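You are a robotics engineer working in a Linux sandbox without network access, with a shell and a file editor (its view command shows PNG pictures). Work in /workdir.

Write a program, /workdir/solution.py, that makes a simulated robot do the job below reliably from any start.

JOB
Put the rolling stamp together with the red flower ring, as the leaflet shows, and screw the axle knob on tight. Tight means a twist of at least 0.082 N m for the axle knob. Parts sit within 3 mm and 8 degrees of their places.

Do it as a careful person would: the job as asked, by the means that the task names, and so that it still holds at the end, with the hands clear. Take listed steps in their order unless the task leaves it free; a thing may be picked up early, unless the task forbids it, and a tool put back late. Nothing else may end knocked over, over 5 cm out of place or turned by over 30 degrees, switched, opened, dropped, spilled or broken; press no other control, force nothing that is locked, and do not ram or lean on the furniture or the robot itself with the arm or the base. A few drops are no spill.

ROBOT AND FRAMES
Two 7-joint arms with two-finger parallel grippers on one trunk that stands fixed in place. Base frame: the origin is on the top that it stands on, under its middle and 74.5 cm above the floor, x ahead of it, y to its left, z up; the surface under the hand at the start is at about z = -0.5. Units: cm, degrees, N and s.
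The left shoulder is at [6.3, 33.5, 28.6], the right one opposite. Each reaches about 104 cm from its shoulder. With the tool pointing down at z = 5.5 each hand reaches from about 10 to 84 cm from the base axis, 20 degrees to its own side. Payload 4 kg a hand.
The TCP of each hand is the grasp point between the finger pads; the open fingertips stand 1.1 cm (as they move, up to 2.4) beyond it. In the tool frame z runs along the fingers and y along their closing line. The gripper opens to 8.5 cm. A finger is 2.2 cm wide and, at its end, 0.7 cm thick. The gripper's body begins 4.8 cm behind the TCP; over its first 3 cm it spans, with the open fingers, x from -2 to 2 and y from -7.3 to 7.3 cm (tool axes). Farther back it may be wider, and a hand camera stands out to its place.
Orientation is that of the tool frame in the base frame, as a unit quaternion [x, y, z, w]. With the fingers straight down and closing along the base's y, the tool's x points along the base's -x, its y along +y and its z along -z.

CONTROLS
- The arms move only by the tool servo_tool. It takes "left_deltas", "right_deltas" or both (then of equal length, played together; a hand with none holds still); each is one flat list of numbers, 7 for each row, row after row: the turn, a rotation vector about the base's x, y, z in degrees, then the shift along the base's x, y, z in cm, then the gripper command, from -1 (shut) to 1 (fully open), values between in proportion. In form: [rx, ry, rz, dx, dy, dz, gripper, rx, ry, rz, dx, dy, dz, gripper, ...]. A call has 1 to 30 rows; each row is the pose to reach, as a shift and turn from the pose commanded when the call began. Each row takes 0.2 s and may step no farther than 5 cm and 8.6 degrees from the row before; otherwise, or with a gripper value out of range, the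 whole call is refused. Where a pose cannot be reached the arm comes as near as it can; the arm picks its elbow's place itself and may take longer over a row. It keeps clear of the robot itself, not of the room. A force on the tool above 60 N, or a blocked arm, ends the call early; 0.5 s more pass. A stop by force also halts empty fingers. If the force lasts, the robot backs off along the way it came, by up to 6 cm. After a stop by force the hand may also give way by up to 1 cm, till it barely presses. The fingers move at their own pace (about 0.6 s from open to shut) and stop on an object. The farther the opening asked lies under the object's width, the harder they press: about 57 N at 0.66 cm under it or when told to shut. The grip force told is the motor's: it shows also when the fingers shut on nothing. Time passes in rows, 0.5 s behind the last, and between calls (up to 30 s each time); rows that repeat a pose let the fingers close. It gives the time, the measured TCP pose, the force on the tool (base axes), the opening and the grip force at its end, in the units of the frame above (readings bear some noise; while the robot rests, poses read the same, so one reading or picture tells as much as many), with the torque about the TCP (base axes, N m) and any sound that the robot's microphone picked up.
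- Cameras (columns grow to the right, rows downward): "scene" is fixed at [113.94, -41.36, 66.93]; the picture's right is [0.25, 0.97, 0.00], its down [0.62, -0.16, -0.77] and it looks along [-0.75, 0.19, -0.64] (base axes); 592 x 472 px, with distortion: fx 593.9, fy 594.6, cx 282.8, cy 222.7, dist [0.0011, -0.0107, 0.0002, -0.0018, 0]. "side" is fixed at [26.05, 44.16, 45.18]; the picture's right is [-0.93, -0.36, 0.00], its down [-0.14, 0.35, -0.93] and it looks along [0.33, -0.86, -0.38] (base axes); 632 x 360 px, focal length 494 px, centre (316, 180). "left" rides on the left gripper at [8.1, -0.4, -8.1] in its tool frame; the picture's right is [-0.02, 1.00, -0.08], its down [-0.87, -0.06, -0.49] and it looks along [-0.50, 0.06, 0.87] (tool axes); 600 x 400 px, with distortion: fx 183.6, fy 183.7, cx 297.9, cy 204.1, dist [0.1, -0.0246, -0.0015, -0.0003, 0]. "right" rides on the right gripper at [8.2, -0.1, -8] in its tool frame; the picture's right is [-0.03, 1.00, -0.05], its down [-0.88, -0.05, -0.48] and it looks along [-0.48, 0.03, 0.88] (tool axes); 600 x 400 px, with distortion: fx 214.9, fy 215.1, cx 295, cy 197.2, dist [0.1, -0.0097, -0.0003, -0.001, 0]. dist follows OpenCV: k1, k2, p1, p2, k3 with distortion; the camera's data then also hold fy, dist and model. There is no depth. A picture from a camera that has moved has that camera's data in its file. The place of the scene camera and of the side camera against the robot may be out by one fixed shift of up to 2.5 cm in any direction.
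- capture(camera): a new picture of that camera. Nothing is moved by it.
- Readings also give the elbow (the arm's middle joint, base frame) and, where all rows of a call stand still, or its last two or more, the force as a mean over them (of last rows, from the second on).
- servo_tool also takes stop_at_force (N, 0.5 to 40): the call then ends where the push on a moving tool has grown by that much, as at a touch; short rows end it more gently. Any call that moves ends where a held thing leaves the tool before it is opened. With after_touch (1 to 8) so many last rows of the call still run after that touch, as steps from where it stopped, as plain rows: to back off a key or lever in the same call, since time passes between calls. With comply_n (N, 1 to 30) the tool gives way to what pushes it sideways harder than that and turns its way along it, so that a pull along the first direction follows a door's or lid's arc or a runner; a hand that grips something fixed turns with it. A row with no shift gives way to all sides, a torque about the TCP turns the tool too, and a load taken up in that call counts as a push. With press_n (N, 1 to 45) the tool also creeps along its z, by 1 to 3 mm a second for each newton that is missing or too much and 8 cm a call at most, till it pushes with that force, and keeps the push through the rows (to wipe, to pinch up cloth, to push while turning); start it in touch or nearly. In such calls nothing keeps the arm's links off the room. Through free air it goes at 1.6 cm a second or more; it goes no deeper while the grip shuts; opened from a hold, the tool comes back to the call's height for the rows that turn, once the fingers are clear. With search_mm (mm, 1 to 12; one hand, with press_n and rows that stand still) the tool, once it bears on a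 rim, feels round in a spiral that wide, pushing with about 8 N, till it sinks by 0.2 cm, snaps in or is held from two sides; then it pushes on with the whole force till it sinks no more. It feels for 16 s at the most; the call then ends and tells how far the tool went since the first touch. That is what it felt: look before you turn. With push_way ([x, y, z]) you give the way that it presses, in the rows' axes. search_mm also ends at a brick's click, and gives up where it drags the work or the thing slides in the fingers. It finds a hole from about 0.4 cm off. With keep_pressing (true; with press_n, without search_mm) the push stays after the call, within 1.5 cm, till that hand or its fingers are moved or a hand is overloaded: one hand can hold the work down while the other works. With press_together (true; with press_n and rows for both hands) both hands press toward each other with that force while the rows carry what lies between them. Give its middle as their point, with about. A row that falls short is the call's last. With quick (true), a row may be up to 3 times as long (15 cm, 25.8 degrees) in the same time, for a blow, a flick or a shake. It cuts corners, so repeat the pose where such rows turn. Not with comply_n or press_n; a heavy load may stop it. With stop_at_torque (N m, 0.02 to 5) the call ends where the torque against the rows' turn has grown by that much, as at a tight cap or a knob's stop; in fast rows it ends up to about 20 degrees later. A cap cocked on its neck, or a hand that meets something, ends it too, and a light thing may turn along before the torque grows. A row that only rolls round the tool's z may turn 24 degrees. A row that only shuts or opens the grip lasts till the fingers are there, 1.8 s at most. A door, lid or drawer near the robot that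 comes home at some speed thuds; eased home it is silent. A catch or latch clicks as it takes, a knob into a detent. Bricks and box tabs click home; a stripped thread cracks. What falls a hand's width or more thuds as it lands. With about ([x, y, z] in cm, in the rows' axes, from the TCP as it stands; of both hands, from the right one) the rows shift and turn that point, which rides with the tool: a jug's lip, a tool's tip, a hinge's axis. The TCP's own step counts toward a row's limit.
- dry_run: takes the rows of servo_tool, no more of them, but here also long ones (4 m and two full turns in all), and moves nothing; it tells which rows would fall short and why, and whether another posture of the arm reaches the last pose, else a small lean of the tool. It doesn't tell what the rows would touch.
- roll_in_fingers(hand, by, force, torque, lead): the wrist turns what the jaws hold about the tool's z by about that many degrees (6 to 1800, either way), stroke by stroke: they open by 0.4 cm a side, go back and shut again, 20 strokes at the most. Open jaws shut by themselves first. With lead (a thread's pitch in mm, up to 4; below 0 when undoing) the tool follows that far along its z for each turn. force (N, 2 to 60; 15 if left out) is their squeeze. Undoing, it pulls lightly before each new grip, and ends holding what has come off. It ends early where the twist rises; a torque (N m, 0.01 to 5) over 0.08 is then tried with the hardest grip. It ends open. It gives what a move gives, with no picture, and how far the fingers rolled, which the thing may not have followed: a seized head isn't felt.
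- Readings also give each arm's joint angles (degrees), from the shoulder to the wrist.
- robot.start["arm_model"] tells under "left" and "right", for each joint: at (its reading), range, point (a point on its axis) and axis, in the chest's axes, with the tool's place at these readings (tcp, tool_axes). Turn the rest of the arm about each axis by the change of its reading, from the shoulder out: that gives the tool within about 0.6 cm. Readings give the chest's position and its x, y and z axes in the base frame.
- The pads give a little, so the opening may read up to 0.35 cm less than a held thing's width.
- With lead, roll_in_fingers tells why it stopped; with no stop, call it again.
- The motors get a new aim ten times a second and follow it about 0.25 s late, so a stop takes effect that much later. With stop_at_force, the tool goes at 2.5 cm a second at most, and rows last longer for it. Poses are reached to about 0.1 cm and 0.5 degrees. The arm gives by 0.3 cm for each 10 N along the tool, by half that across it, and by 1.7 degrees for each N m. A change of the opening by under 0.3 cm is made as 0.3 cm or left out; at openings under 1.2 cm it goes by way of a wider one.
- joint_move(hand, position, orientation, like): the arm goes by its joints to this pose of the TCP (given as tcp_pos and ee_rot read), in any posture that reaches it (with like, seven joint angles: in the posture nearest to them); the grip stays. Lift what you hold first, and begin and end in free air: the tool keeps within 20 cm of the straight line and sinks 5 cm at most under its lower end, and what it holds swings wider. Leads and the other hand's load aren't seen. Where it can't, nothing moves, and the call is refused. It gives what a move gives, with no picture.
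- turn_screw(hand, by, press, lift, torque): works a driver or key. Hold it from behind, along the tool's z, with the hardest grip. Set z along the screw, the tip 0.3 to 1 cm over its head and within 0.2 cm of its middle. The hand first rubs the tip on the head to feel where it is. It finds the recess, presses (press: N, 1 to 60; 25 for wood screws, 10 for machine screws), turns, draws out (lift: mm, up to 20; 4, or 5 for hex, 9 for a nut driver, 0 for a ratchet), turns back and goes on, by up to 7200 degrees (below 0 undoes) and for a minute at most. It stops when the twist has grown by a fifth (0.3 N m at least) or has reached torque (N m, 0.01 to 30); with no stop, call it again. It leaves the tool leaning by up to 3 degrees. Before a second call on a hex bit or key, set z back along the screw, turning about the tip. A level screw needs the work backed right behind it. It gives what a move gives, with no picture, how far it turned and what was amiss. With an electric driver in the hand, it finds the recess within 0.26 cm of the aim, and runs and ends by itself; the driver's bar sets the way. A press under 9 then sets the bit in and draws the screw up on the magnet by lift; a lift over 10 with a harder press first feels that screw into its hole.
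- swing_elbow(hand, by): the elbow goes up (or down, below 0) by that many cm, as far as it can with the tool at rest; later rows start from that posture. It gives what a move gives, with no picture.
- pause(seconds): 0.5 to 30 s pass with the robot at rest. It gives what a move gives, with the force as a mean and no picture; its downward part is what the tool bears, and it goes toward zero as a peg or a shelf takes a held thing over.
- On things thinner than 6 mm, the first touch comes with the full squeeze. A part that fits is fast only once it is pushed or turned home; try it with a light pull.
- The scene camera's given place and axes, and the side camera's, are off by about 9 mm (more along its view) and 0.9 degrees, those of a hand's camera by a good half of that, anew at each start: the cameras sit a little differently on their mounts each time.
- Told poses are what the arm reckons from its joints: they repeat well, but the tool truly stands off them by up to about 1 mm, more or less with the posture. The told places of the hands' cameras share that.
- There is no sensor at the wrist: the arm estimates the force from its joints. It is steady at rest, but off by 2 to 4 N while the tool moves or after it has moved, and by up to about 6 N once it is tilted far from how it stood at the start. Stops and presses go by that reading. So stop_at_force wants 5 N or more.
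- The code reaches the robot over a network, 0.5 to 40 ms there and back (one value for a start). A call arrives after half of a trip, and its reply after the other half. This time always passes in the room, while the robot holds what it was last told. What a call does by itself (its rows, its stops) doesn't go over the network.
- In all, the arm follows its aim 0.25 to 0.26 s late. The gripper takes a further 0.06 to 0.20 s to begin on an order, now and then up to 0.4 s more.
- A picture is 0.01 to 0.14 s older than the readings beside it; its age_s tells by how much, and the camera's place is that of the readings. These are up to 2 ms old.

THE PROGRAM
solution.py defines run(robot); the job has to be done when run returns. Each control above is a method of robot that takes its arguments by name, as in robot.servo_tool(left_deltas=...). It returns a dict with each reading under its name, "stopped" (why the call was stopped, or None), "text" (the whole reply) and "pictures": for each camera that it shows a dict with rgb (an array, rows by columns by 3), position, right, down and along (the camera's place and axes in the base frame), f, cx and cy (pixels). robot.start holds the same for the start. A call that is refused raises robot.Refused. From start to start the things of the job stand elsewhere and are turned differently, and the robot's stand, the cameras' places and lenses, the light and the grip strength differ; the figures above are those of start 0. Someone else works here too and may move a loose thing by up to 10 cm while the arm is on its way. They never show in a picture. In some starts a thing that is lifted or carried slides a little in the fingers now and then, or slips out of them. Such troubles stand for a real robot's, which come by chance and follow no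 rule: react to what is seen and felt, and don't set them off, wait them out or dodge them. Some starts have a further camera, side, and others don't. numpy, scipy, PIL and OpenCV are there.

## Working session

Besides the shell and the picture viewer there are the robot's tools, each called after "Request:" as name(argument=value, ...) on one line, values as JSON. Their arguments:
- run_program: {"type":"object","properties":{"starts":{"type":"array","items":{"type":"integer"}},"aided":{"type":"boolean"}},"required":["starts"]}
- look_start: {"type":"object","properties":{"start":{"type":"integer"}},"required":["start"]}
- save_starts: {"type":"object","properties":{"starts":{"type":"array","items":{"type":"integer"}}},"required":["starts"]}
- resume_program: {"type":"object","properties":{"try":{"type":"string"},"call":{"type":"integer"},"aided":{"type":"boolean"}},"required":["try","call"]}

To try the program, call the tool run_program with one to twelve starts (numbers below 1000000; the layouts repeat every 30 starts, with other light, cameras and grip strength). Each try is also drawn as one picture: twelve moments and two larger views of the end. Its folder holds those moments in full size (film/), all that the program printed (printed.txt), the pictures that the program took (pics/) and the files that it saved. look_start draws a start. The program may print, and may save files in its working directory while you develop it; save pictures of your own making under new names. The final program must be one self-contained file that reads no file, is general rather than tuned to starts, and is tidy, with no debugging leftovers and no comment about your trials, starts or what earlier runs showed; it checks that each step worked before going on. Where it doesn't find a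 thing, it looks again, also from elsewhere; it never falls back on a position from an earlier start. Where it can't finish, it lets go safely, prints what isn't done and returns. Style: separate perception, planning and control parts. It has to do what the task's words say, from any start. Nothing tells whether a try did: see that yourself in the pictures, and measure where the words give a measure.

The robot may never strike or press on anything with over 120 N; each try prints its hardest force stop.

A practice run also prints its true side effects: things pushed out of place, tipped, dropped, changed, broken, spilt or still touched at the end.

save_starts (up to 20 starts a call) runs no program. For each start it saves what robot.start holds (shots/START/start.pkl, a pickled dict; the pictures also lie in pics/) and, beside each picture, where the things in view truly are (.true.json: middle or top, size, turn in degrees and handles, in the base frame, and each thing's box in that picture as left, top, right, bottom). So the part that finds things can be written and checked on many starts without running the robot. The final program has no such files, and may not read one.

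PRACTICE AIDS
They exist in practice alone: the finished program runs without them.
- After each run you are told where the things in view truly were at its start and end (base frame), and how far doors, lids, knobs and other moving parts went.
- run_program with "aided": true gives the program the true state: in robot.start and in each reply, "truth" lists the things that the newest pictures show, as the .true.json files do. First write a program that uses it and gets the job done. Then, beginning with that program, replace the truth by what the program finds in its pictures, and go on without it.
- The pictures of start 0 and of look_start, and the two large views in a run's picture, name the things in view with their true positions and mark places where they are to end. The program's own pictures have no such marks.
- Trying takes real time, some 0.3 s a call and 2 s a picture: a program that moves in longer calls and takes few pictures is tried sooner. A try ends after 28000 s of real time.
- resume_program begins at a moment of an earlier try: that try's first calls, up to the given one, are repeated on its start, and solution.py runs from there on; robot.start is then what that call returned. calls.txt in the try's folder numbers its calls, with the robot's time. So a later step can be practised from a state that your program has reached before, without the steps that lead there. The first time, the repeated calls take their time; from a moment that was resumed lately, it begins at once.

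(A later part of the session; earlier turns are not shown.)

```bash
cd /workdir && cat src/d_search.py
```

```text
# ======================================================================================
# Perception: finding things on the table
# ======================================================================================

class Plan:
    """A level grid on which pictures are laid out to search them for a figure."""

    def __init__(self, frame, half, cell):
        self.cell = cell
        x, y = np.meshgrid(*(np.arange(-h, h + cell / 2, cell) for h in half))
        self.points = frame.out(np.stack([x, y, 0 * x], -1))

    def pixels(self, view, height=0.0):
        return view.project(self.points + height * UP).astype(np.float32)

    def steps(self, view):
        """The direction of a view's colour steps along x and y, weak ones shortened."""
        pixels = self.pixels(view)
        seen = view.sees(pixels).astype(np.float32)
        tones = cv2.remap(view.tones, pixels, None, cv2.INTER_LINEAR)
        tones -= 0.6 * tones.mean(2, keepdims=True)
        gy, gx = np.gradient(blur(tones, 1.2), axis=(0, 1))
        gain = cv2.erode(seen, np.ones((5, 5))) / np.sqrt((gx * gx + gy * gy).sum(2) + 0.015 ** 2)
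        return gx * gain[..., None], gy * gain[..., None], seen

    def edges(self, view, height):
        """A view's edge map as it lies on the plane at this height, and where the view sees it."""
        pixels = self.pixels(view, height)
        c, s = np.moveaxis(cv2.remap(view.edges, pixels, None, cv2.INTER_LINEAR), -1, 0)
        angle = np.arctan2(s, c) / 2
        normal = np.stack([np.cos(angle), np.sin(angle)], -1)
        gy, gx = ((change * normal).sum(-1) for change in np.gradient(pixels, axis=(0, 1)))
        seen = view.sees(pixels).astype(np.float32)
        strength = seen * np.hypot(c, s) / (gx * gx + gy * gy + 1e-9)
        return strength * (gx * gx - gy * gy), strength * 2 * gx * gy, seen

    def gather(self, layer, offsets, weights=1.0):
        """For each grid point, the weighted sum of the layer at these offsets from it."""
        cells = np.rint(offsets[:, 1::-1] / self.cell).astype(int)
        reach = abs(cells).max()
        kernel = np.zeros((2 * reach + 1,) * 2, np.float32)
        np.add.at(kernel, tuple((cells + reach).T), weights)
        return cv2.filter2D(layer, -1, kernel, borderType=cv2.BORDER_CONSTANT)

    def pool(self, views, sums, counts, least):
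        """The mean of a score over several views, each allowed to be a little off."""
        windows = (np.ones((2 * int(view.doubt / self.cell) + 1,) * 2) for view in views)
        total = sum(0.8 * cv2.dilate(summed, window) + 0.2 * summed for summed, window in zip(sums, windows))
        return total / (sum(counts) + least)


def find_board(views):
    """The board's top (its x axis pointing back to the robot), and a score for it.

    The board is the rectangle with one and the same colour step all round it.
    """
    plan = Plan(Frame.level((50, 0, 0)), (65, 100), 0.5)
    layers = [plan.steps(view) for view in views]
    points, tangents = rectangle(BOARD_HALF, 0.5)
    weights = 1 + abs(tangents[:, 1])
    best = -np.inf, None
    for yaw in np.arange(90, 270, 2.0):
        axes = turn(yaw * UP)
        offsets, (nx, ny, _) = points @ axes.T, (np.cross(UP, tangents) @ axes.T).T * weights
        sums = [norm(plan.gather(gx, offsets, nx) + plan.gather(gy, offsets, ny)) for gx, gy, _ in layers]
        score = plan.pool(views, sums, [plan.gather(seen, offsets, weights) for *_, seen in layers], sum(weights))
        if score.max() > best[0]:
            best = score.max(), Frame(plan.points.reshape(-1, 3)[score.argmax()], axes)
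    return best[::-1]


def on_leaflet(x, up):
    """A point of the leaflet's face, in a frame in the middle of its front foot."""
    return x, up * np.sin(np.radians(LEAFLET_LEAN)), up * np.cos(np.radians(LEAFLET_LEAN))


def find_leaflet(board, views):
    """The leaflet, which stands at one of the board's long sides."""
    spots = np.array([on_leaflet(*spot) for spot in LEAFLET_PRINT])
    half = LEAFLET_HALF_WIDTH
    lines, tangents = segments(
        *[(on_leaflet(-half, up), on_leaflet(half, up)) for up in (0.3, 14.2, 27.3, LEAFLET_LENGTH)],
        *[(on_leaflet(x, 1), on_leaflet(x, 27)) for x in (-half, -10, 0, 10, half)], step=3.0)
    origins = np.array([(x, y, 0) for x in np.arange(-26, 26.1, 0.75) for y in np.arange(11, 33.1, 0.75)])
    layers = []
    for view in views:
        brightness = view.tones[..., 0] + view.tones[..., 1]
        darkness = np.clip(blur(cv2.dilate(brightness, np.ones((19, 19))), 4) - blur(brightness, 3), 0, 1.2)
        soft = copy.copy(view)
        soft.edges = blur(view.edges, 2.0) - blur(view.edges, 10)
        layers.append((soft, darkness - blur(darkness, 15)))
    best = -np.inf, None
    for side, swing in itertools.product((0, 180), np.arange(-28, 28.1, 2)):
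        feet = (board @ Frame.level(-BOARD_THICKNESS * UP, side)).out(origins)
        axes, score = turn((board.yaw + side + swing) * UP), 0
        for view, darkness in layers:
            pixels = view.project(feet[:, None] + spots @ axes.T)
            found = (nearest(darkness, pixels) * view.sees(pixels)).mean(1)
            pixels, normals = view.normals(feet[:, None] + lines @ axes.T, tangents @ axes.T)
            found += (view.edge_support(pixels, normals) * view.sees(pixels)).mean(1)
            score = score + found * ((view.camera.at - feet) @ np.cross(axes[:, 0], axes @ on_leaflet(0, 1)) > 0)
        if score.max() > best[0]:
            best = score.max(), Frame(feet[score.argmax()], axes)
    return best[1]


def likeness(part, tones):
    """How like the part's colour these tones are, from 0 to 1."""
    red, green, blue = np.moveaxis(tones, -1, 0)
    tints = np.stack([red - green, blue - green, (red + green + blue) / 3], -1)
    return (1 / (1 + (norm((tints - part.tint[:3]) / TINT_SPREAD) / part.tint[3]) ** 4)).astype(np.float32)


def top_face(part):
    radius, bore, _, top = part.shape.tubes[0 if part is HANDLE else -1]
    return np.vstack([circle(r) for r in np.linspace(max(bore, AXLE_RADIUS), radius, 4)[1:3]]) + top * UP


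def colour_match(part, place, view):
    return np.median(likeness(part, nearest(view.tones, view.project(place.out(top_face(part))))))


def part_map(plan, view, part):
    """For each grid point: how well the view shows the part standing there, and how much of it."""
    rims = [(r, top) for *radii, _, top in part.shape.tubes for r in radii if r > 0]
    length = 48 * sum(r for r, _ in rims)
    edges = seen = 0
    for radius, top in rims:
        straight_on, diagonal, clear = plan.edges(view, top)
        (x, y, _), offsets = circle(1.0).T, circle(radius)
        edges += (plan.gather(straight_on, offsets, x * x - y * y)
                  + plan.gather(diagonal, offsets, 2 * x * y)) * radius / length
        seen += plan.gather(clear, offsets) * radius / length
    face = top_face(part)
    colour = cv2.remap(likeness(part, view.tones), plan.pixels(view, face[0, 2]), None, cv2.INTER_LINEAR)
    return np.maximum(edges, 0) * plan.gather(colour, face) / len(face), seen


def handle_yaw(foot, views):
    """The way from the axle to the grip."""
    along = np.array([(x, y, 0.5 if x < 6.5 else 3.0) for x in np.arange(3, 17, 0.5) for y in (-0.5, 0.5)])
    yaws = np.arange(0, 360, 2.0)
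    points = np.array([Frame.level(foot, yaw).out(along) for yaw in yaws])
    pixels = [view.project(points) for view in views]
    score = sum((likeness(HANDLE, nearest(view.tones, p)) * view.sees(p)).sum(1) for view, p in zip(views, pixels))
    return yaws[sum(np.roll(score, k) for k in (-2, -1, 0, 1, 2)).argmax()]


class Scene:
    """What is known of the table and of the things on it."""

    def __init__(self, board, leaflet):
        self.board, self.leaflet = board, leaflet
        self.places = {}        # of the handle and of the parts that lie about
        self.stacked = []       # the parts on the axle, from the bottom up

    def shape(self, part):
        """A part's shape; the handle's includes what has been put on it."""
        return sum((p.shape.raised(p.seat) for p in self.stacked if part is HANDLE), part.shape)

    def inset(self, points):
        """How far inside the board's edge these points lie."""
        return (BOARD_HALF - abs(self.board.into(points)[..., :2])).min(-1)

    def ground(self, points, margin=0.0):
        return self.board.at[2] - BOARD_THICKNESS * (self.inset(points) < -margin)

    def posts(self, *left_out):
        return [post for part, place in self.places.items() if part not in left_out
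                for post in posts(self.shape(part), place)]

    def search(self, parts, plan, views):
        """The likeliest place of each part on the plan, with its score; no two things share a place."""
        scores = {}
        for part in parts:
            mark = part
            if part is HANDLE and self.stacked:
                mark = replace(self.stacked[-1], shape=self.stacked[-1].shape.raised(self.stacked[-1].seat))
            scores[part] = plan.pool(views, *zip(*(part_map(plan, view, mark) for view in views)), least=0.5)
            scores[part][self.behind_leaflet(plan.points)] = 0
        found, taken = {}, self.posts(*parts)
        while scores:
            for part, (x, y, radius, _) in itertools.product(scores, taken):
                scores[part][norm(plan.points[..., :2] - (x, y)) < radius + part.shape.radius - 1.0] = 0
            part = max(scores, key=lambda part: scores[part].max())
            score = scores.pop(part)
            foot = plan.points.reshape(-1, 3)[score.argmax()]
            place = Frame.level(foot, handle_yaw(foot, views) if part is HANDLE else 0.0)
            found[part], taken = (place, score.max()), posts(part.shape, place)
        return found

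    def behind_leaflet(self, points):
        x, y, _ = np.moveaxis(self.leaflet.into(points), -1, 0)
        return (y > 0.5) & (abs(x) < LEAFLET_HALF_WIDTH + y)

    def settle(self, part, place, views, search=1.2):
        """A part's place as the views show it near there, or None if they don't bear it out."""
        shape = self.shape(part)
        shown = [view for view in views if match(shape, place, view, 0.0)[1] is not None]
        if not shown:
            return None
        lean = 0.01 if part is HANDLE or self.inset(place.at) > 2.0 else 10.0
        place, borne_out = fit(shape, place, shown, (1, 1, 0.3, lean, lean, 3 if part is HANDLE else 0.01), search)
        alike = part is HANDLE or max(colour_match(part, place, view) for view in shown) > 0.3
        return place if alike and borne_out > 0.45 else None

    def measure(self, part, views):
        """A part's exact place from close views, the first of them from over it; None if it is not there."""
        place = self.settle(part, self.places[part], views)
        if place is None or place.tilt > 5:
            return place
        level = min(self.board.at[2] - vec(0, BOARD_THICKNESS), key=lambda z: abs(z - place.at[2]))
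        place = Frame.level((*place.at[:2], level), place.yaw)
        shape = Shape(((AXLE_RADIUS, 0, AXLE_TOP - 0.8, AXLE_TOP),)) if part is HANDLE and len(views) == 1 else self.shape(part)
        return fit(shape, place, views[:1], (0.2, 0.2, 0.001, 0.001, 0.001, 0.001), search=0.15)[0]

    def track(self, view):
        """Notice which things have been moved, as far as this view shows them."""
        for part, place in self.places.items():
            _, borne_out = match(self.shape(part), place, view, 0.5)
            if borne_out is not None and borne_out < 0.3 and view.scale(place.at) > 6:
                guess, score = self.search([part], Plan(Frame.level(place.at), (12, 12), 0.15), [view])[part]
                self.places[part] = score > 0.2 and self.settle(part, guess, [view]) or place
```

```bash
cd /workdir && cat src/e_planning.py
```

```text
# ======================================================================================
# Planning: reach, clearance and routes
# ======================================================================================

UPPER_ARM, FOREARM, HAND_LENGTH = 42.08, 31.43, 30.94
FINGERS_DOWN = np.diag([1.0, -1.0, -1.0])
HIGH = 34.0     # a TCP height at which the hand clears everything on the table


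@dataclass(frozen=True)
class Pose:
    """A TCP pose: the camera's side faces the heading, and the fingers point tilt degrees that way."""
    at: np.ndarray
    heading: float
    tilt: float = 0.0
    roll: float = 0.0

    @property
    def frame(self):
        return Frame(self.at, turn(self.heading * UP) @ turn((0, -self.tilt, 0)) @ FINGERS_DOWN
                     @ turn(self.roll * UP))

    @staticmethod
    def placing(in_tool, point, heading, tilt=0.0):
        """The pose that brings a point given in the tool's frame to this point."""
        pose = Pose(np.zeros(3), heading, tilt)
        return pose.shifted(point - pose.frame.out(in_tool))

    def shifted(self, by):
        return replace(self, at=self.at + by)

    def at_height(self, z):
        return self.shifted((z - self.at[2]) * UP)

    def blend(self, other, share):
        return Pose(*(a + share * (b - a) for a, b in zip(vars(self).values(), vars(other).values())))


def straight(start, goal, step=4.0, turn_step=8.0):
    """Poses from start (left out) to goal, no farther apart than the steps."""
    turning = abs(goal.roll - start.roll) + np.hypot(goal.heading - start.heading, goal.tilt - start.tilt)
    count = int(max(norm(goal.at - start.at) / step, turning / turn_step) - 1e-6) + 1
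    return [start.blend(goal, k / count) for k in range(1, count + 1)]


def hand_balls(opening):
    """The hand as balls (x, y, z, radius) in the tool's frame."""
    tip, inner = fingertip_reach(opening), opening / 2
    half = [(x, inner + 0.4, tip - back, 0.45) for x in (-0.7, 0, 0.7) for back in (0.45, 1.3, 2.2, 3.1)]
    half += [(0, inner + 1.5, tip - 5.1, 1.8), (0, 4.2 + opening / 8, -7.0, 2.2), (5.5, 2.5, -15.5, 3)]
    middle = [(0, 0, -10.5, 4.3), (8.4, 0, -9.0, 3.0), (-5.3, 0, -8.8, 3.0), (0, 0, -17, 4.8), (0, 0, -24, 5)]
    return np.array(half + [(x, -y, z, r) for x, y, z, r in half] + middle)


class Limb:
    """The geometry of one arm that keeps its elbow up."""

    def __init__(self, shoulder):
        self.shoulder = shoulder

    def azimuth(self, point):
        return bearing(point - self.shoulder)

    def distance(self, point):
        return norm((point - self.shoulder)[:2])

    def joints(self, tool):
        """The wrist and the elbow for this tool frame."""
        wrist = tool.out(-HAND_LENGTH * UP)
        span = wrist - self.shoulder
        cosine = (UPPER_ARM ** 2 + span @ span - FOREARM ** 2) / (2 * UPPER_ARM * norm(span))
        rise = np.arcsin(span[2] / norm(span)) + np.arccos(np.clip(cosine, -1, 1))
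        return wrist, self.shoulder + UPPER_ARM * (np.cos(rise) * way(bearing(span)) + np.sin(rise) * UP)

    def slack(self, pose):
        """About how many cm the pose lies inside the arm's reach; below 0 it is outside."""
        tool = pose.frame
        wrist, elbow = self.joints(tool)
        span, azimuth = norm(wrist - self.shoulder), self.azimuth(wrist)
        return min(72.0 - span, span - 26.0, (112 - angle_between(wrist - elbow, tool.axes[:, 2])) / 2,
                   (elbow - self.shoulder) @ way(azimuth) + 1,
                   (140 - abs(pose.heading - pose.roll - azimuth)) / 2)

    def within_reach(self, pose):
        """The pose itself, or the nearest one in reach towards or away from the shoulder."""
        outward = way(self.azimuth(pose.at))
        shifts = sorted(range(-40, 31), key=abs)
        return next((moved for moved in (pose.shifted(d * outward) for d in shifts)
                     if self.slack(moved) >= 0), pose)

    def balls(self, pose, opening):
        """Hand and arm as balls in the base frame."""
        tool = pose.frame
        wrist, elbow = self.joints(tool)
        hand = hand_balls(opening)
        links = np.r_[np.linspace(wrist, elbow, 6), np.linspace(elbow, self.shoulder, 7)[1:-1]]
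        return np.r_[np.c_[tool.out(hand[:, :3]), hand[:, 3]], np.c_[links, np.full(len(links), 5.5)]]

    def swing(self, start, goal):
        """Poses from start to goal on an arc about the shoulder."""
        ends = [(self.azimuth(p.at), self.distance(p.at)) for p in (start, goal)]
        poses = straight(start, goal, step=3.0, turn_step=7.0)
        polar = np.linspace(*ends, len(poses) + 1)[1:]
        return [self.within_reach(replace(pose, at=vec(*(self.shoulder + r * way(a))[:2], pose.at[2])))
                for pose, (a, r) in zip(poses[:-1], polar)] + [goal]


@dataclass
class Obstacles:
    """What a hand has to keep clear of, each with its margin included."""
    floor: float
    posts: np.ndarray
    leaflet: Frame
    doubt: float            # of the leaflet's place
    balls: np.ndarray = field(default_factory=lambda: np.zeros((0, 4)))

    def beside(self, limb, pose, opening):
        """The same with the other arm at this pose."""
        return replace(self, balls=limb.balls(pose, opening) + (0, 0, 0, 1.0))

    def clearance(self, balls):
        centres, radii = balls[:, :3], balls[:, 3]
        aside = norm(centres[:, None, :2] - self.posts[:, :2]) - self.posts[:, 2]
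        above = centres[:, 2:] - self.posts[:, 3]
        to_posts = np.where((aside > 0) & (above > 0), np.hypot(aside, above), np.maximum(aside, above))
        to_balls = norm(centres[:, None] - self.balls[:, :3]) - self.balls[:, 3]
        x, y, z = self.leaflet.into(centres).T
        lean = np.radians(LEAFLET_LEAN)
        faces = abs(x) - LEAFLET_HALF_WIDTH, z * np.sin(lean) - y * np.cos(lean), y + 0.19 * z - LEAFLET_DEPTH
        to_leaflet = np.maximum(np.max(faces, 0) - self.doubt, z - LEAFLET_LENGTH * np.cos(lean) - 1.0)
        to_floor = np.where(radii > 1, centres[:, 2] - self.floor, np.inf)
        return (np.c_[to_posts, to_balls, to_leaflet, to_floor].min(1) - radii).min()


def as_balls(points):
    return np.c_[points, np.full(len(points), 0.3)]


def route(limb, start, goal, obstacles, opening, load, lowest):
    """Poses of a clear way from start to goal, as low as can be but over lowest; None if there is none.

    load: points of what the hand holds, in the tool's frame.
    """
    def clearance(pose):
        return obstacles.clearance(np.r_[limb.balls(pose, opening), as_balls(pose.frame.out(load))])

    ends = [(pose.at, min(clearance(pose) - 0.1, 0.5)) for pose in (start, goal)]
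    least_slack = min(limb.slack(start), limb.slack(goal), 0) - 0.5

    def passable(pose):
        needed = min([0.5] + [allowed for at, allowed in ends if norm((pose.at - at)[:2]) < 5])
        return limb.slack(pose) >= least_slack and clearance(pose) >= needed

    for height in (lowest, lowest + 4, lowest + 10, HIGH - 6, HIGH, HIGH + 6):
        up, over = (limb.within_reach(p.at_height(height)) if p.at[2] < height else p for p in (start, goal))
        for crossing in (straight, limb.swing):
            corners = [start, up, *crossing(up, over), goal]
            legs = [(a, b) for a, b in zip(corners, corners[1:]) if a is not b]
            if all(passable(pose) for a, b in legs for pose in straight(a, b, step=2.0)):
                return [pose for a, b in legs for pose in straight(a, b, step=4.5, turn_step=8.4)]
    return None


def room(limb, pose, obstacles, opening, reserve=0.0):
    """The clearance of the arm at a pose; far below 0 if the pose is out of reach."""
    return obstacles.clearance(limb.balls(pose, opening)) if limb.slack(pose) >= reserve else -9.0


# ======================================================================================
# Planning: looks, grips and places to work at
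# ======================================================================================

UNDER_CAMERA = vec(8.2, 0, 9)   # a spot of the tool's frame that the camera sees straight along the fingers
GRIP_TILTS = (0, 10, -10, 20, -20, 30, -30, 37, -37, 45, -45)
HANDLE_END = replace(HANDLE, along=14.5)


def attitudes(limb, point, tilts=GRIP_TILTS, wish=(0, 0), tilt_cost=1 / 4):
    """Headings and tilts for working at a point, each with its cost; the nearest to the wish first."""
    return sorted((abs(swing - wish[0]) / 60 + abs(tilt - wish[1]) * tilt_cost, limb.azimuth(point) + swing, tilt)
                  for swing in range(-135, 136, 15) for tilt in tilts)


def lengthwise(limb, handle, part, tilts=GRIP_TILTS):
    """The attitudes in which the fingers close across the handle's grip."""
    azimuth = limb.azimuth(handle.out((part.along, 0, 0)))
    swings = wrap(handle.yaw - azimuth + vec(0, 180))
    return sorted((abs(swing) / 60 + abs(tilt) / 20, azimuth + swing, tilt) for swing in swings for tilt in tilts)


def plan_look(limb, point, spot, wish, obstacles, opening):
    """A clear pose that has the point at this spot of the tool's frame, or higher; None if there is none."""
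    for _, heading, tilt in attitudes(limb, point, wish=wish, tilt_cost=1 / 20):
        pose = Pose.placing(spot, point, heading, tilt)
        pose = pose.at_height(max(pose.at[2], obstacles.floor + 11))
        if room(limb, pose, obstacles, opening) >= 1.0:
            return pose
    return None


def gripping(part, place, heading, tilt, scene):
    """The pose at which the fingers close on a part, and how far up its side their tips then are."""
    axis, reach = place.axes[:, 2], fingertip_reach(part.width)
    lean = Pose(place.at, heading, tilt).frame.axes[:, 0] @ axis
    off_middle = -0.6 * np.clip(lean / 0.4, -1, 1)
    height = part.tips + (1.1 - abs(off_middle)) * abs(lean)
    pose = Pose.placing((off_middle, 0, reach), place.out((part.along, 0, height)), heading, tilt)
    corners = pose.frame.out([(x, side * (part.width / 2 + y), reach)
                              for x in (-1.1, 0, 1.1) for y in (0, 1.5) for side in (-1, 1)])
    lift = max(0.0, (scene.ground(corners, margin=0.2) + 0.15 - corners[:, 2]).max())
    return pose.shifted(lift * axis), height + lift


def looks_before(grip, part, place, floor):
    """Two poses to look at a part from: one with the camera over it, one just over the grip."""
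    over = Pose.placing(UNDER_CAMERA, place.out((part.along, 0, part.shape.height)), grip.heading, grip.tilt)
    return over.at_height(max(over.at[2], floor + 10)), grip.shifted((part.shape.height - part.tips + 1.5) * UP)


def grips(limb, part, place, scene, obstacles, tilts=GRIP_TILTS):
    """The poses in which the part can be looked at and taken, each with its cost, the best first."""
    found, opening = [], part.width + 1.6
    options = lengthwise(limb, place, part, tilts) if part.along else attitudes(limb, place.at, tilts)
    for cost, heading, tilt in options:
        grip, tips = gripping(part, place, heading, tilt, scene)
        askew = abs(90 - angle_between(grip.frame.axes[:, 1], place.axes[:, 2]))
        if askew > 6 or tips > part.shape.height - 0.25 or (found and cost > min(found)[0] + 3):
            continue
        gap = room(limb, grip, obstacles, opening)
        if gap >= 0.15 and all(room(limb, look, obstacles, opening) >= 0.3
                               for look in looks_before(grip, part, place, obstacles.floor)):
            found.append((cost + askew / 4 + 5 * (tips - part.tips) + max(1.5 - gap, 0), heading, tilt))
    return [gripping(part, place, heading, tilt, scene)[0] for _, heading, tilt in sorted(found)]


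def board_spots(scene, step):
    x, y = (np.arange(-half, half + 0.1, step) for half in BOARD_HALF - 3.5)
    return scene.board.out([(*spot, 0) for spot in itertools.product(x, y)])


def plan_lay_down(limb, part, held, scene, obstacles):
    """The pose that stands a held part on a free spot where it can be taken from straight above."""
    axis = held.axes[:, 2]
    tilt = np.degrees(np.arctan2(axis[0], -axis[2]))
    for spot in sorted(board_spots(scene, 2.0), key=lambda spot: abs(limb.distance(spot) - 48 - tilt / 3)):
        place = Frame.level(spot)
        if obstacles.clearance(as_balls(place.out(part.shape.rim_points()))) < 3.0:
            continue
        for _, heading, _ in attitudes(limb, spot, (tilt,)):
            pose = Pose.placing(held.at, spot, heading, tilt)
            if room(limb, pose, obstacles, part.width + 1.6, 1.0) >= 1.0:
                if grips(limb, part, place, scene, obstacles, (0,)):
                    return pose
                break
    return None


@dataclass
class Station:
    """How the arms work on the handle at one place."""
    heading: float          # of the hand that puts the parts on
    hold: Pose              # of the hand that keeps the handle from turning
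    stroke: tuple           # the headings from and to which the knob is turned


def over_axle(handle, heading):
    """The pose that has the camera straight over the axle."""
    return Pose.placing(UNDER_CAMERA, handle.at + AXLE_TOP * UP, heading)


def backed_off(pose, by=8.0):
    return pose.shifted(-by * pose.frame.axes[:, 2])


def plan_station(worker, helper, handle, scene, obstacles, reserve=0.0):
    """How both arms can work on the handle at this place; None if they can't."""
    if (scene.inset(handle.out([(0, 0, 0), (12, 0, 0)])) < (1.5 + reserve / 2, 0.5)).any():
        return None
    azimuth = worker.azimuth(handle.at)
    headings = azimuth + np.arange(-130, 131, 10)

    def clear(pose, obstacles, opening):
        return room(worker, pose, obstacles, opening, reserve) >= 0.5 + reserve / 2

    best = 0, None
    for _, heading, tilt in lengthwise(helper, handle, HANDLE_END, (30, -30, 40, -40, 20, -20, 50)):
        hold = gripping(HANDLE_END, handle, heading, tilt, scene)[0]
        if min(room(helper, pose, obstacles, 5.5, reserve) for pose in (hold, backed_off(hold))) < 0.5 + reserve / 2:
            continue
        shared = obstacles.beside(helper, hold, 5.5)
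        turnable = [clear(Pose(handle.at + 8.5 * UP, h), shared, 3.8) for h in headings]
        runs = [[h for h, _ in run] for ok, run in itertools.groupby(zip(headings, turnable), lambda x: x[1]) if ok]
        run = max(runs, key=len, default=[0])
        low = max(run[0], min(azimuth - 75, run[-1] - 150))
        high = min(run[-1], low + 150)
        if high - low < max(70 + 20 * reserve, best[0] + 1):
            continue
        for work in sorted((h for h in run if low + 40 <= h <= high), key=lambda h: abs(h - azimuth - 20)):
            if clear(over_axle(handle, work), shared, 6.9) and all(
                    clear(Pose(handle.at + z * UP, work), obstacles, opening) for z, opening in ((3, 3.1), (5, 6.3))):
                best = high - low, Station(work, hold, (high, low))
                break
        if best[0] > 149:
            break
    return best[1]


def plan_relocation(worker, helper, scene, obstacles):
    """A grip on the handle, and the nearest place to carry it to where both arms can work on it."""
    now = scene.places[HANDLE]
    options = grips(worker, HANDLE, now, scene, obstacles)
    places = [Frame.level(spot, now.yaw + swing) for spot in board_spots(scene, 2.7) for swing in range(-180, 180, 15)]
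    places.sort(key=lambda place: norm(place.at - now.at) + abs(wrap(place.yaw - now.yaw)) / 12)
    body = scene.shape(HANDLE).rim_points()
    for (reserve, gap), place in itertools.product(((2.0, 3.0), (0.7, 1.5)), places):
        if (scene.inset(place.out((14, 0, 0))) < 1 or worker.slack(Pose(place.at + 14 * UP, worker.azimuth(place.at))) < reserve
                or obstacles.clearance(as_balls(place.out(body))) < gap):
            continue
        for grip in options:
            put = carried_to(worker, grip.frame.inverse() @ now, grip, place)
            if room(worker, put, obstacles, HANDLE.width + 1.6, 0.7) >= 0.7:
                if plan_station(worker, helper, place, scene, obstacles, reserve):
                    return grip, place
                break
    return None


def carried_to(limb, held, grip, place):
    """The pose, tilted like the grip, that brings what is held to this place."""
    azimuth = limb.azimuth(place.at)
    heading = azimuth + wrap(grip.heading + place.yaw - (grip.frame @ held).yaw - azimuth)
    return Pose.placing(held.at, place.at, heading, grip.tilt)
```

```bash
cd /workdir && cat src/g_control.py src/h_job.py
```

```text
# ======================================================================================
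# Control: one arm
# ======================================================================================

WIDE_OPEN = 8.5


class Arm:
    """Moves one hand and keeps its latest readings."""

    def __init__(self, robot, side):
        self.robot, self.side, self.reading = robot, side, robot.start
        joints = robot.start['arm_model'][side]['point']
        self.limb = Limb(vec(*joints[0][:2], joints[1][2]) + robot.start['chest position'])
        self.home = self.limb.azimuth(self.tool.at)
        self.mount = Mount()
        self.aim = self.tool                # what the arm was last told
        self.pose = Pose(self.tool.at, self.tool.yaw)
        self.opening = WIDE_OPEN

    def _read(self, name):
        return np.array(self.reading[f'{self.side}_{name}'], float)

    @property
    def tool(self):
        return Frame(self._read('tcp_pos'), Rotation.from_quat(self._read('ee_rot')).as_matrix())

    @property
    def width(self):
        return float(self._read('gripper_width'))

    @property
    def force(self):
        return self._read('force')

    @property
    def torque(self):
        return self._read('torque')

    def follow(self, poses, settle=1, **stops):
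        """Run through the poses; tells whether the arm got to the last."""
        poses = list(poses) + [poses[-1]] * settle
        for first in range(0, len(poses), 30):
            chunk = poses[first:first + 30]
            rows = [[*turn_vector(frame.axes @ self.aim.axes.T), *(frame.at - self.aim.at),
                     np.clip(self.opening / WIDE_OPEN * 2 - 1, -1, 1)] for frame in (p.frame for p in chunk)]
            self.reading = self.robot.servo_tool(**{f'{self.side}_deltas': np.ravel(rows).tolist()}, **stops)
            self.pose, self.aim = chunk[-1], chunk[-1].frame
            if self.reading['stopped'] or self._miss(self.pose) > 1.0:
                self.pose, self.aim = replace(min(chunk, key=self._miss), at=self.tool.at), self.tool
                return False
        return True

    def _miss(self, pose):
        return norm(pose.at - self.tool.at) + norm(turn_vector(pose.frame.axes @ self.tool.axes.T)) / 5

    def go(self, pose, step=3.0, settle=1, **stops):
        return self.follow(straight(self.pose, pose, step), settle, **stops)

    def set_jaws(self, opening):
        self.opening = opening
        self.follow([self.pose], settle=2)

    def reset_posture(self, pose):
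        """Go to a pose by the joints, ending with the elbow up and the wrist untwisted."""
        azimuth = self.limb.azimuth(pose.at) * (-1 if self.side == 'left' else 1)
        self.reading = self.robot.joint_move(
            hand=self.side, position=pose.at.tolist(), like=[float(azimuth), 15, 0, 80, 0, 70, 0],
            orientation=Rotation.from_matrix(pose.frame.axes).as_quat().tolist())
        self.pose, self.aim = pose, pose.frame
        self.follow([pose])

    def look(self):
        picture = self.robot.capture(camera=self.side)['pictures'][self.side]
        return View(picture, self.mount, self.tool, self.width)


# ======================================================================================
# Control: the job
# ======================================================================================

SURVEY = (  # where along the board to look, and the swing and tilt of the hand for it
    (22, -50, 20), (22, 50, -10), (8, 70, 0), (8, 0, 30), (-8, 0, -20), (-8, -70, 0), (-22, -40, -10), (-22, 50, 20))
TAP_OFFSETS = [np.zeros(3)] * 2 + [*circle(0.06, 6), *circle(0.12, 10), *circle(0.19, 14)]
KNOB_START, THREAD_PITCH = 6.63, 0.125
TIGHT = 0.16    # twice the twist asked for, as the arm feels it only roughly


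class Job:
    """The worker finds, fetches and mounts the parts; the helper holds the handle for the knob."""

    def __init__(self, robot):
        self.robot = robot
        self.worker, self.helper = Arm(robot, 'left'), Arm(robot, 'right')
        self.scene = None
        self.leaflet_doubt = 5.0
        self.part = self.held = None    # what the worker holds, and its place in the tool's frame
        self.held_mark = None           # where its outline lay in the picture when it was taken
        self.holding_handle = False

    def attempt(self, step, *arguments, tries=6):
        for remaining in reversed(range(tries)):
            try:
                return step(*arguments)
            except Trouble as trouble:
                if not remaining:
                    raise
                print(f'{trouble}; trying again')
                self.let_go()

    # ---- moving and looking ------------------------------------------------------------

    def still_things(self, *left_out):
        trunk = [(0, 0, 8, 100)] + [(*arm.limb.shoulder[:2], 4.6, 20) for arm in (self.worker, self.helper)]
        scene = self.scene
        return Obstacles(scene.board.at[2], np.array(trunk + scene.posts(*left_out)), scene.leaflet, self.leaflet_doubt)

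    def obstacles(self, arm, *left_out):
        other = self.helper if arm is self.worker else self.worker
        return self.still_things(*left_out).beside(other.limb, other.pose, other.opening)

    def travel(self, arm, goal, lowest=9.5):
        load = np.zeros((0, 3))
        if arm is self.worker and self.part:
            load = self.held.out(self.scene.shape(self.part).rim_points())
        poses = route(arm.limb, arm.pose, goal, self.obstacles(arm), arm.opening, load,
                      self.scene.board.at[2] + lowest)
        if poses is None:
            raise Trouble(f'the {arm.side} hand has no clear way')
        if not arm.follow(poses, settle=2):
            raise Trouble(f"the {arm.side} hand did not arrive ({arm.reading['stopped']})")

    def look_from(self, pose, lowest=9.5):
        """The worker's view from a pose; it checks what is held and what has been moved."""
        self.travel(self.worker, pose, lowest)
        view = self.worker.look()
        if self.part:
            self.check_hold(view)
            view.hide((view.tool @ self.held).out(self.scene.shape(self.part).rim_points()))
        self.scene.track(view)
        return view

    def look_round(self, sights, spot):
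        """Views of points, each with a wish for the hand's swing and tilt."""
        views = []
        for point, *wish in sights:
            pose = plan_look(self.worker.limb, point, spot, wish, self.obstacles(self.worker), self.worker.opening)
            if pose:
                views.append(self.look_from(pose))
        if not views:
            raise Trouble('there is nowhere to look from')
        return views

    def park(self, arm):
        return arm.limb.within_reach(Pose(vec(*(arm.limb.shoulder + 34 * way(arm.home))[:2], HIGH), arm.home))

    # ---- finding the things ------------------------------------------------------------

    def find_table(self):
        arms = self.worker, self.helper
        views = [View(self.robot.start['pictures']['scene'])]
        for swing in (0, 25, -25):
            for arm in arms:
                azimuth = arm.home + swing * (1 if swing == 0 else np.sign(-arm.home or 1) * np.sign(swing) * 0.6)
                arm.reset_posture(Pose(vec(*(arm.limb.shoulder + 50 * way(azimuth))[:2], HIGH), azimuth, 25))
                views.append(arm.look())
            board, score = find_board(views)
            if score > 0.28:
                break
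        else:
            raise Trouble('the board with the parts was not found')
        self.scene = Scene(board, find_leaflet(board, views))
        self.worker, self.helper = sorted(arms, key=lambda arm: arm.limb.distance(board.at))
        self.helper.go(self.park(self.helper))

    def survey(self):
        """Find all things, the board's height and how the worker's camera sits."""
        scene = self.scene
        scene.places = {}
        views = self.look_round([(scene.board.out((x, 0, 0)), *wish) for x, *wish in SURVEY], (2, 0, 16))
        found = scene.search(LOOSE_THINGS, Plan(scene.board, BOARD_HALF + 13, 0.15), views)
        places = {part: place for part, (place, _) in found.items()}
        for search in (1.8, 0.5):
            places = calibrate(self.worker.mount, places, views, search)
        level = np.median([place.at[2] for place in places.values()])
        board = scene.board.shifted((level - scene.board.at[2]) * UP)
        scene.board, _ = fit(BOARD, board, views, (1.5, 1.5, 0.001, 0.001, 0.001, 1.5), search=1.6)
        scene.leaflet, self.leaflet_doubt = find_leaflet(scene.board, views), 1.0
        scene.places = places
        for view in views:
            scene.track(view)

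    def find_again(self, part):
        """Look for a part round where it was last, then over the whole board."""
        scene, last = self.scene, self.scene.places[part]
        near = [(last.at, swing, 10) for swing in (-70, 0, 70)]
        everywhere = [(scene.board.out((x, y, 0)), 0, 20) for x, y in itertools.product((24, 0, -24), (-9, 9))]
        for sights, plan in ((near, Plan(Frame.level((*last.at[:2], scene.board.at[2])), (16, 16), 0.15)),
                             (everywhere, Plan(scene.board, BOARD_HALF + 20, 0.15))):
            views = self.look_round(sights, (4, 0, 16))
            place = scene.settle(part, scene.search([part], plan, views)[part][0], views)
            if place:
                scene.places[part] = place
                return
        raise Trouble(f'the {part.name} was not found')

    # ---- taking and putting down -------------------------------------------------------

    def locate(self, part):
        """Look at a part till the hand is over it and it is where it was expected; returns the grip."""
        scene, worker = self.scene, self.worker
        for _ in range(5):
            expected = scene.places[part]
            options = grips(worker.limb, part, expected, scene, self.obstacles(worker, part))
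            if not options:
                raise Trouble(f'the {part.name} is out of reach')
            grip, worker.opening = options[0], part.width + 1.6
            views = [self.look_from(pose) for pose in looks_before(grip, part, expected, scene.board.at[2])]
            if scene.places[part] is not expected:
                continue
            place = scene.measure(part, views)
            if place is None:
                self.find_again(part)
                continue
            scene.places[part] = place
            if norm(place.at - expected.at) < 0.8 and angle_between(place.axes[:, 2], expected.axes[:, 2]) < 7:
                heading = grip.heading + (wrap(place.yaw - expected.yaw) if part is HANDLE else 0)
                return gripping(part, place, heading, grip.tilt, scene)[0]
        raise Trouble(f'the {part.name} is not where it is seen')

    def take(self, part):
        worker, scene = self.worker, self.scene
        grip = self.locate(part)
        place = scene.places[part]
        if not (worker.go(grip.shifted(1.5 * UP), step=1.5, settle=0)
                and worker.go(grip, step=0.4, settle=2, stop_at_force=8)):
            raise Trouble(f'the fingers met something beside the {part.name}')
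        worker.set_jaws(part.width - part.squeeze)
        view, held = worker.look(), worker.tool.inverse() @ place
        if not self.in_fingers(part, held, view):
            raise Trouble(f'the {part.name} is not in the fingers')
        self.part, self.held = part, held
        if part is not HANDLE:
            self.held = held.shifted(held.at * (0, -1, 0))
            self.held_mark, _ = match(part.shape, view.tool @ self.held, view, 0.3, least=0.3)
        del scene.places[part]

    def in_fingers(self, part, held, view):
        """Whether the jaws feel the part; the soft ring, which they don't, has to be seen there."""
        if part is not RING:
            return self.worker.width > self.worker.opening + 0.2
        return (match(part.shape, view.tool @ held, view, 1.0, least=0.3)[1] or 0) > 0.4

    def check_hold(self, view):
        if not self.in_fingers(self.part, self.held, view):
            raise Trouble(f'the {self.part.name} is no longer in the fingers')
        if self.part is not HANDLE:
            shift, _ = match(self.part.shape, view.tool @ self.held, view, 1.0, least=0.3)
            if norm(shift - self.held_mark) > 200.0:
                raise Trouble(f'the {self.part.name} has slid in the fingers')

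    def put_down(self, pose):
        worker, part = self.worker, self.part
        carrying_height = pose.at[2] - self.scene.board.at[2] + 4
        self.travel(worker, pose.shifted(2.0 * UP), carrying_height)
        worker.go(pose, step=0.3, stop_at_force=6)
        self.scene.places[part] = self.release()

    def release(self):
        """Open and lift the worker's hand; returns where the part was."""
        worker = self.worker
        place = worker.tool @ self.held
        worker.set_jaws(self.part.width + 1.0)
        self.part = self.held = None
        worker.go(worker.pose.shifted(1.5 * UP), step=0.75, settle=0)
        worker.go(worker.limb.within_reach(worker.pose.at_height(self.scene.board.at[2] + 12)))
        return Frame.level((*place.at[:2], self.scene.ground(place.at)), place.yaw)

    def lay_down(self):
        """Stand what the worker holds on a free spot of the board."""
        pose = plan_lay_down(self.worker.limb, self.part, self.held, self.scene, self.obstacles(self.worker))
        if pose is None:
            raise Trouble(f'there is no free spot for the {self.part.name}')
        self.put_down(pose)

    def take_upright(self, part):
        """Take a part so that its axis lies along the fingers, standing it elsewhere first if need be."""
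        for _ in range(3):
            self.take(part)
            if angle_between(self.held.axes[:, 2], -UP) < 3 and self.worker.pose.tilt == 0:
                return
            self.lay_down()
        raise Trouble(f'the {part.name} cannot be taken from straight above')

    def let_go(self):
        """Empty both hands without harm, after a step went wrong."""
        if self.holding_handle:
            self.free_handle()
        worker = self.worker
        if self.part:
            if self.in_fingers(self.part, self.held, worker.look()):
                self.lay_down()
            else:
                part = self.part
                self.scene.places[part] = self.release()
        elif self.scene:
            worker.set_jaws(max(worker.opening, min(worker.width + 1.0, WIDE_OPEN)))
            worker.go(worker.limb.within_reach(worker.pose.at_height(max(worker.pose.at[2], self.scene.board.at[2] + 12))))

    # ---- the handle --------------------------------------------------------------------

    def station(self):
        """The plan for working on the handle, which is first moved if both arms can't reach it."""
        scene, limbs = self.scene, (self.worker.limb, self.helper.limb)
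        for _ in range(3):
            station = plan_station(*limbs, scene.places[HANDLE], scene, self.still_things(HANDLE))
            if station:
                return station
            move = plan_relocation(*limbs, scene, self.still_things(HANDLE))
            if move is None:
                break
            self.take(HANDLE)
            self.put_down(carried_to(self.worker.limb, self.held, self.worker.pose, move[1]))
        raise Trouble('there is no place where both hands reach the handle')

    def measure_axle(self, station):
        """The handle's place, as exactly as the camera gives it from straight above."""
        scene = self.scene
        carrying_height = self.held.at[2] + 4
        for _ in range(3):
            expected = scene.places[HANDLE]
            view = self.look_from(over_axle(expected, station.heading), carrying_height)
            place = scene.measure(HANDLE, [view])
            if place is None:
                break
            scene.places[HANDLE] = place
            if norm(place.at - expected.at) < 1.0:
                return place
        raise Trouble('the handle is not where it was')

    def hold_handle(self, station):
        helper = self.helper
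        helper.opening = 5.5
        self.travel(helper, backed_off(station.hold), lowest=20)
        self.holding_handle = True
        if not helper.go(station.hold, step=1.0, stop_at_force=9):
            raise Trouble('the fingers met something beside the handle')
        helper.set_jaws(HANDLE.width - 0.4)
        if abs(helper.width - HANDLE.width) > 0.25:
            raise Trouble('the handle is not in the fingers')

    def free_handle(self):
        helper = self.helper
        helper.set_jaws(5.5)
        helper.go(backed_off(helper.pose), step=1.5)
        self.holding_handle = False
        self.travel(helper, self.park(helper), lowest=20)

    # ---- assembling --------------------------------------------------------------------

    def at_axle(self, handle, heading, height, offset=0.0):
        """The pose that has the held part's foot on the axle's line at this height."""
        return Pose.placing(self.held.at, handle.at + offset + height * UP, heading)

    def thread_on(self, handle, heading):
        """Tap the held part on the axle till it goes over it, and lower it to its seat."""
        worker, part = self.worker, self.part
        entry = DRUM.seat + DRUM.shape.height if part is RING else AXLE_TOP
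        self.look_from(self.at_axle(handle, heading, AXLE_TOP + 1.2))
        for offset in TAP_OFFSETS:
            worker.go(self.at_axle(handle, heading, entry + 0.3, offset), step=1.0)
            below = self.at_axle(handle, heading, entry - 0.55, offset)
            if worker.go(below, step=0.12, stop_at_force=6) and worker.tool.at[2] < below.at[2] + 0.2:
                worker.go(self.at_axle(handle, heading, part.seat + 0.05, offset), step=0.3, stop_at_force=7)
                return
        raise Trouble(f'the {part.name} does not go on')

    def check_seat(self, part, heading):
        """Look whether a part that has been let go sits in its place."""
        scene = self.scene
        handle = scene.places[HANDLE]
        seat = handle.shifted(part.seat * UP)
        view = self.look_from(Pose.placing((2, 0, 5.5), handle.at + AXLE_TOP * UP, heading))
        place, borne_out = fit(part.shape, seat, [view], (0.03, 0.03, 1.0, 3, 3, 0.001))
        if borne_out < 0.35 or abs(place.at[2] - seat.at[2]) > 0.3:
            raise Trouble(f'the {part.name} is not in its place')

    def mount(self, part):
        station = self.station()
        self.take_upright(part)
        self.thread_on(self.measure_axle(station), station.heading)
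        self.scene.places[part] = self.release()
        del self.scene.places[part]
        self.scene.stacked.append(part)
        self.check_seat(part, station.heading)

    def screw_on_knob(self):
        worker, station = self.worker, self.station()
        self.take_upright(KNOB)
        self.measure_axle(station)
        self.hold_handle(station)
        handle = self.measure_axle(station)
        self.look_from(self.at_axle(handle, station.heading, AXLE_TOP + 1.2))
        worker.go(self.at_axle(handle, station.heading, KNOB_START - 0.08), step=0.15, stop_at_force=7)
        worker.opening = KNOB.width - 0.3
        height = KNOB_START - 0.08
        while True:
            first = worker.pose.heading
            headings = np.linspace(first, station.stroke[1], int((first - station.stroke[1]) / 8) + 2)[1:]
            worker.follow([self.at_axle(handle, h, max(height - (first - h) / 360 * THREAD_PITCH, KNOB.seat - 0.05))
                           for h in headings], settle=2, stop_at_torque=0.3)
            height -= (first - worker.pose.heading) / 360 * THREAD_PITCH
            gripped = worker.torque[2]
            stopped = worker.reading['stopped']
            worker.set_jaws(KNOB.width + 1.0)
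            twist = gripped - worker.torque[2]
            print(round(height, 2), round(twist, 3), round(gripped, 2), worker.force, stopped)
            if twist > TIGHT or height < KNOB.seat - 0.4:
                break
            worker.go(self.at_axle(handle, station.stroke[0], max(height, KNOB.seat - 0.05)))
            worker.set_jaws(KNOB.width - 0.3)
        self.release()
        self.scene.stacked.append(KNOB)
        self.free_handle()
        self.check_seat(KNOB, station.heading)


def run(robot):
    job = Job(robot)
    job.find_table()
    job.attempt(job.survey)
    for part in ASSEMBLY_ORDER[:-1]:
        job.attempt(job.mount, part)
    job.attempt(job.screw_on_knob)
    job.travel(job.worker, job.park(job.worker))
```

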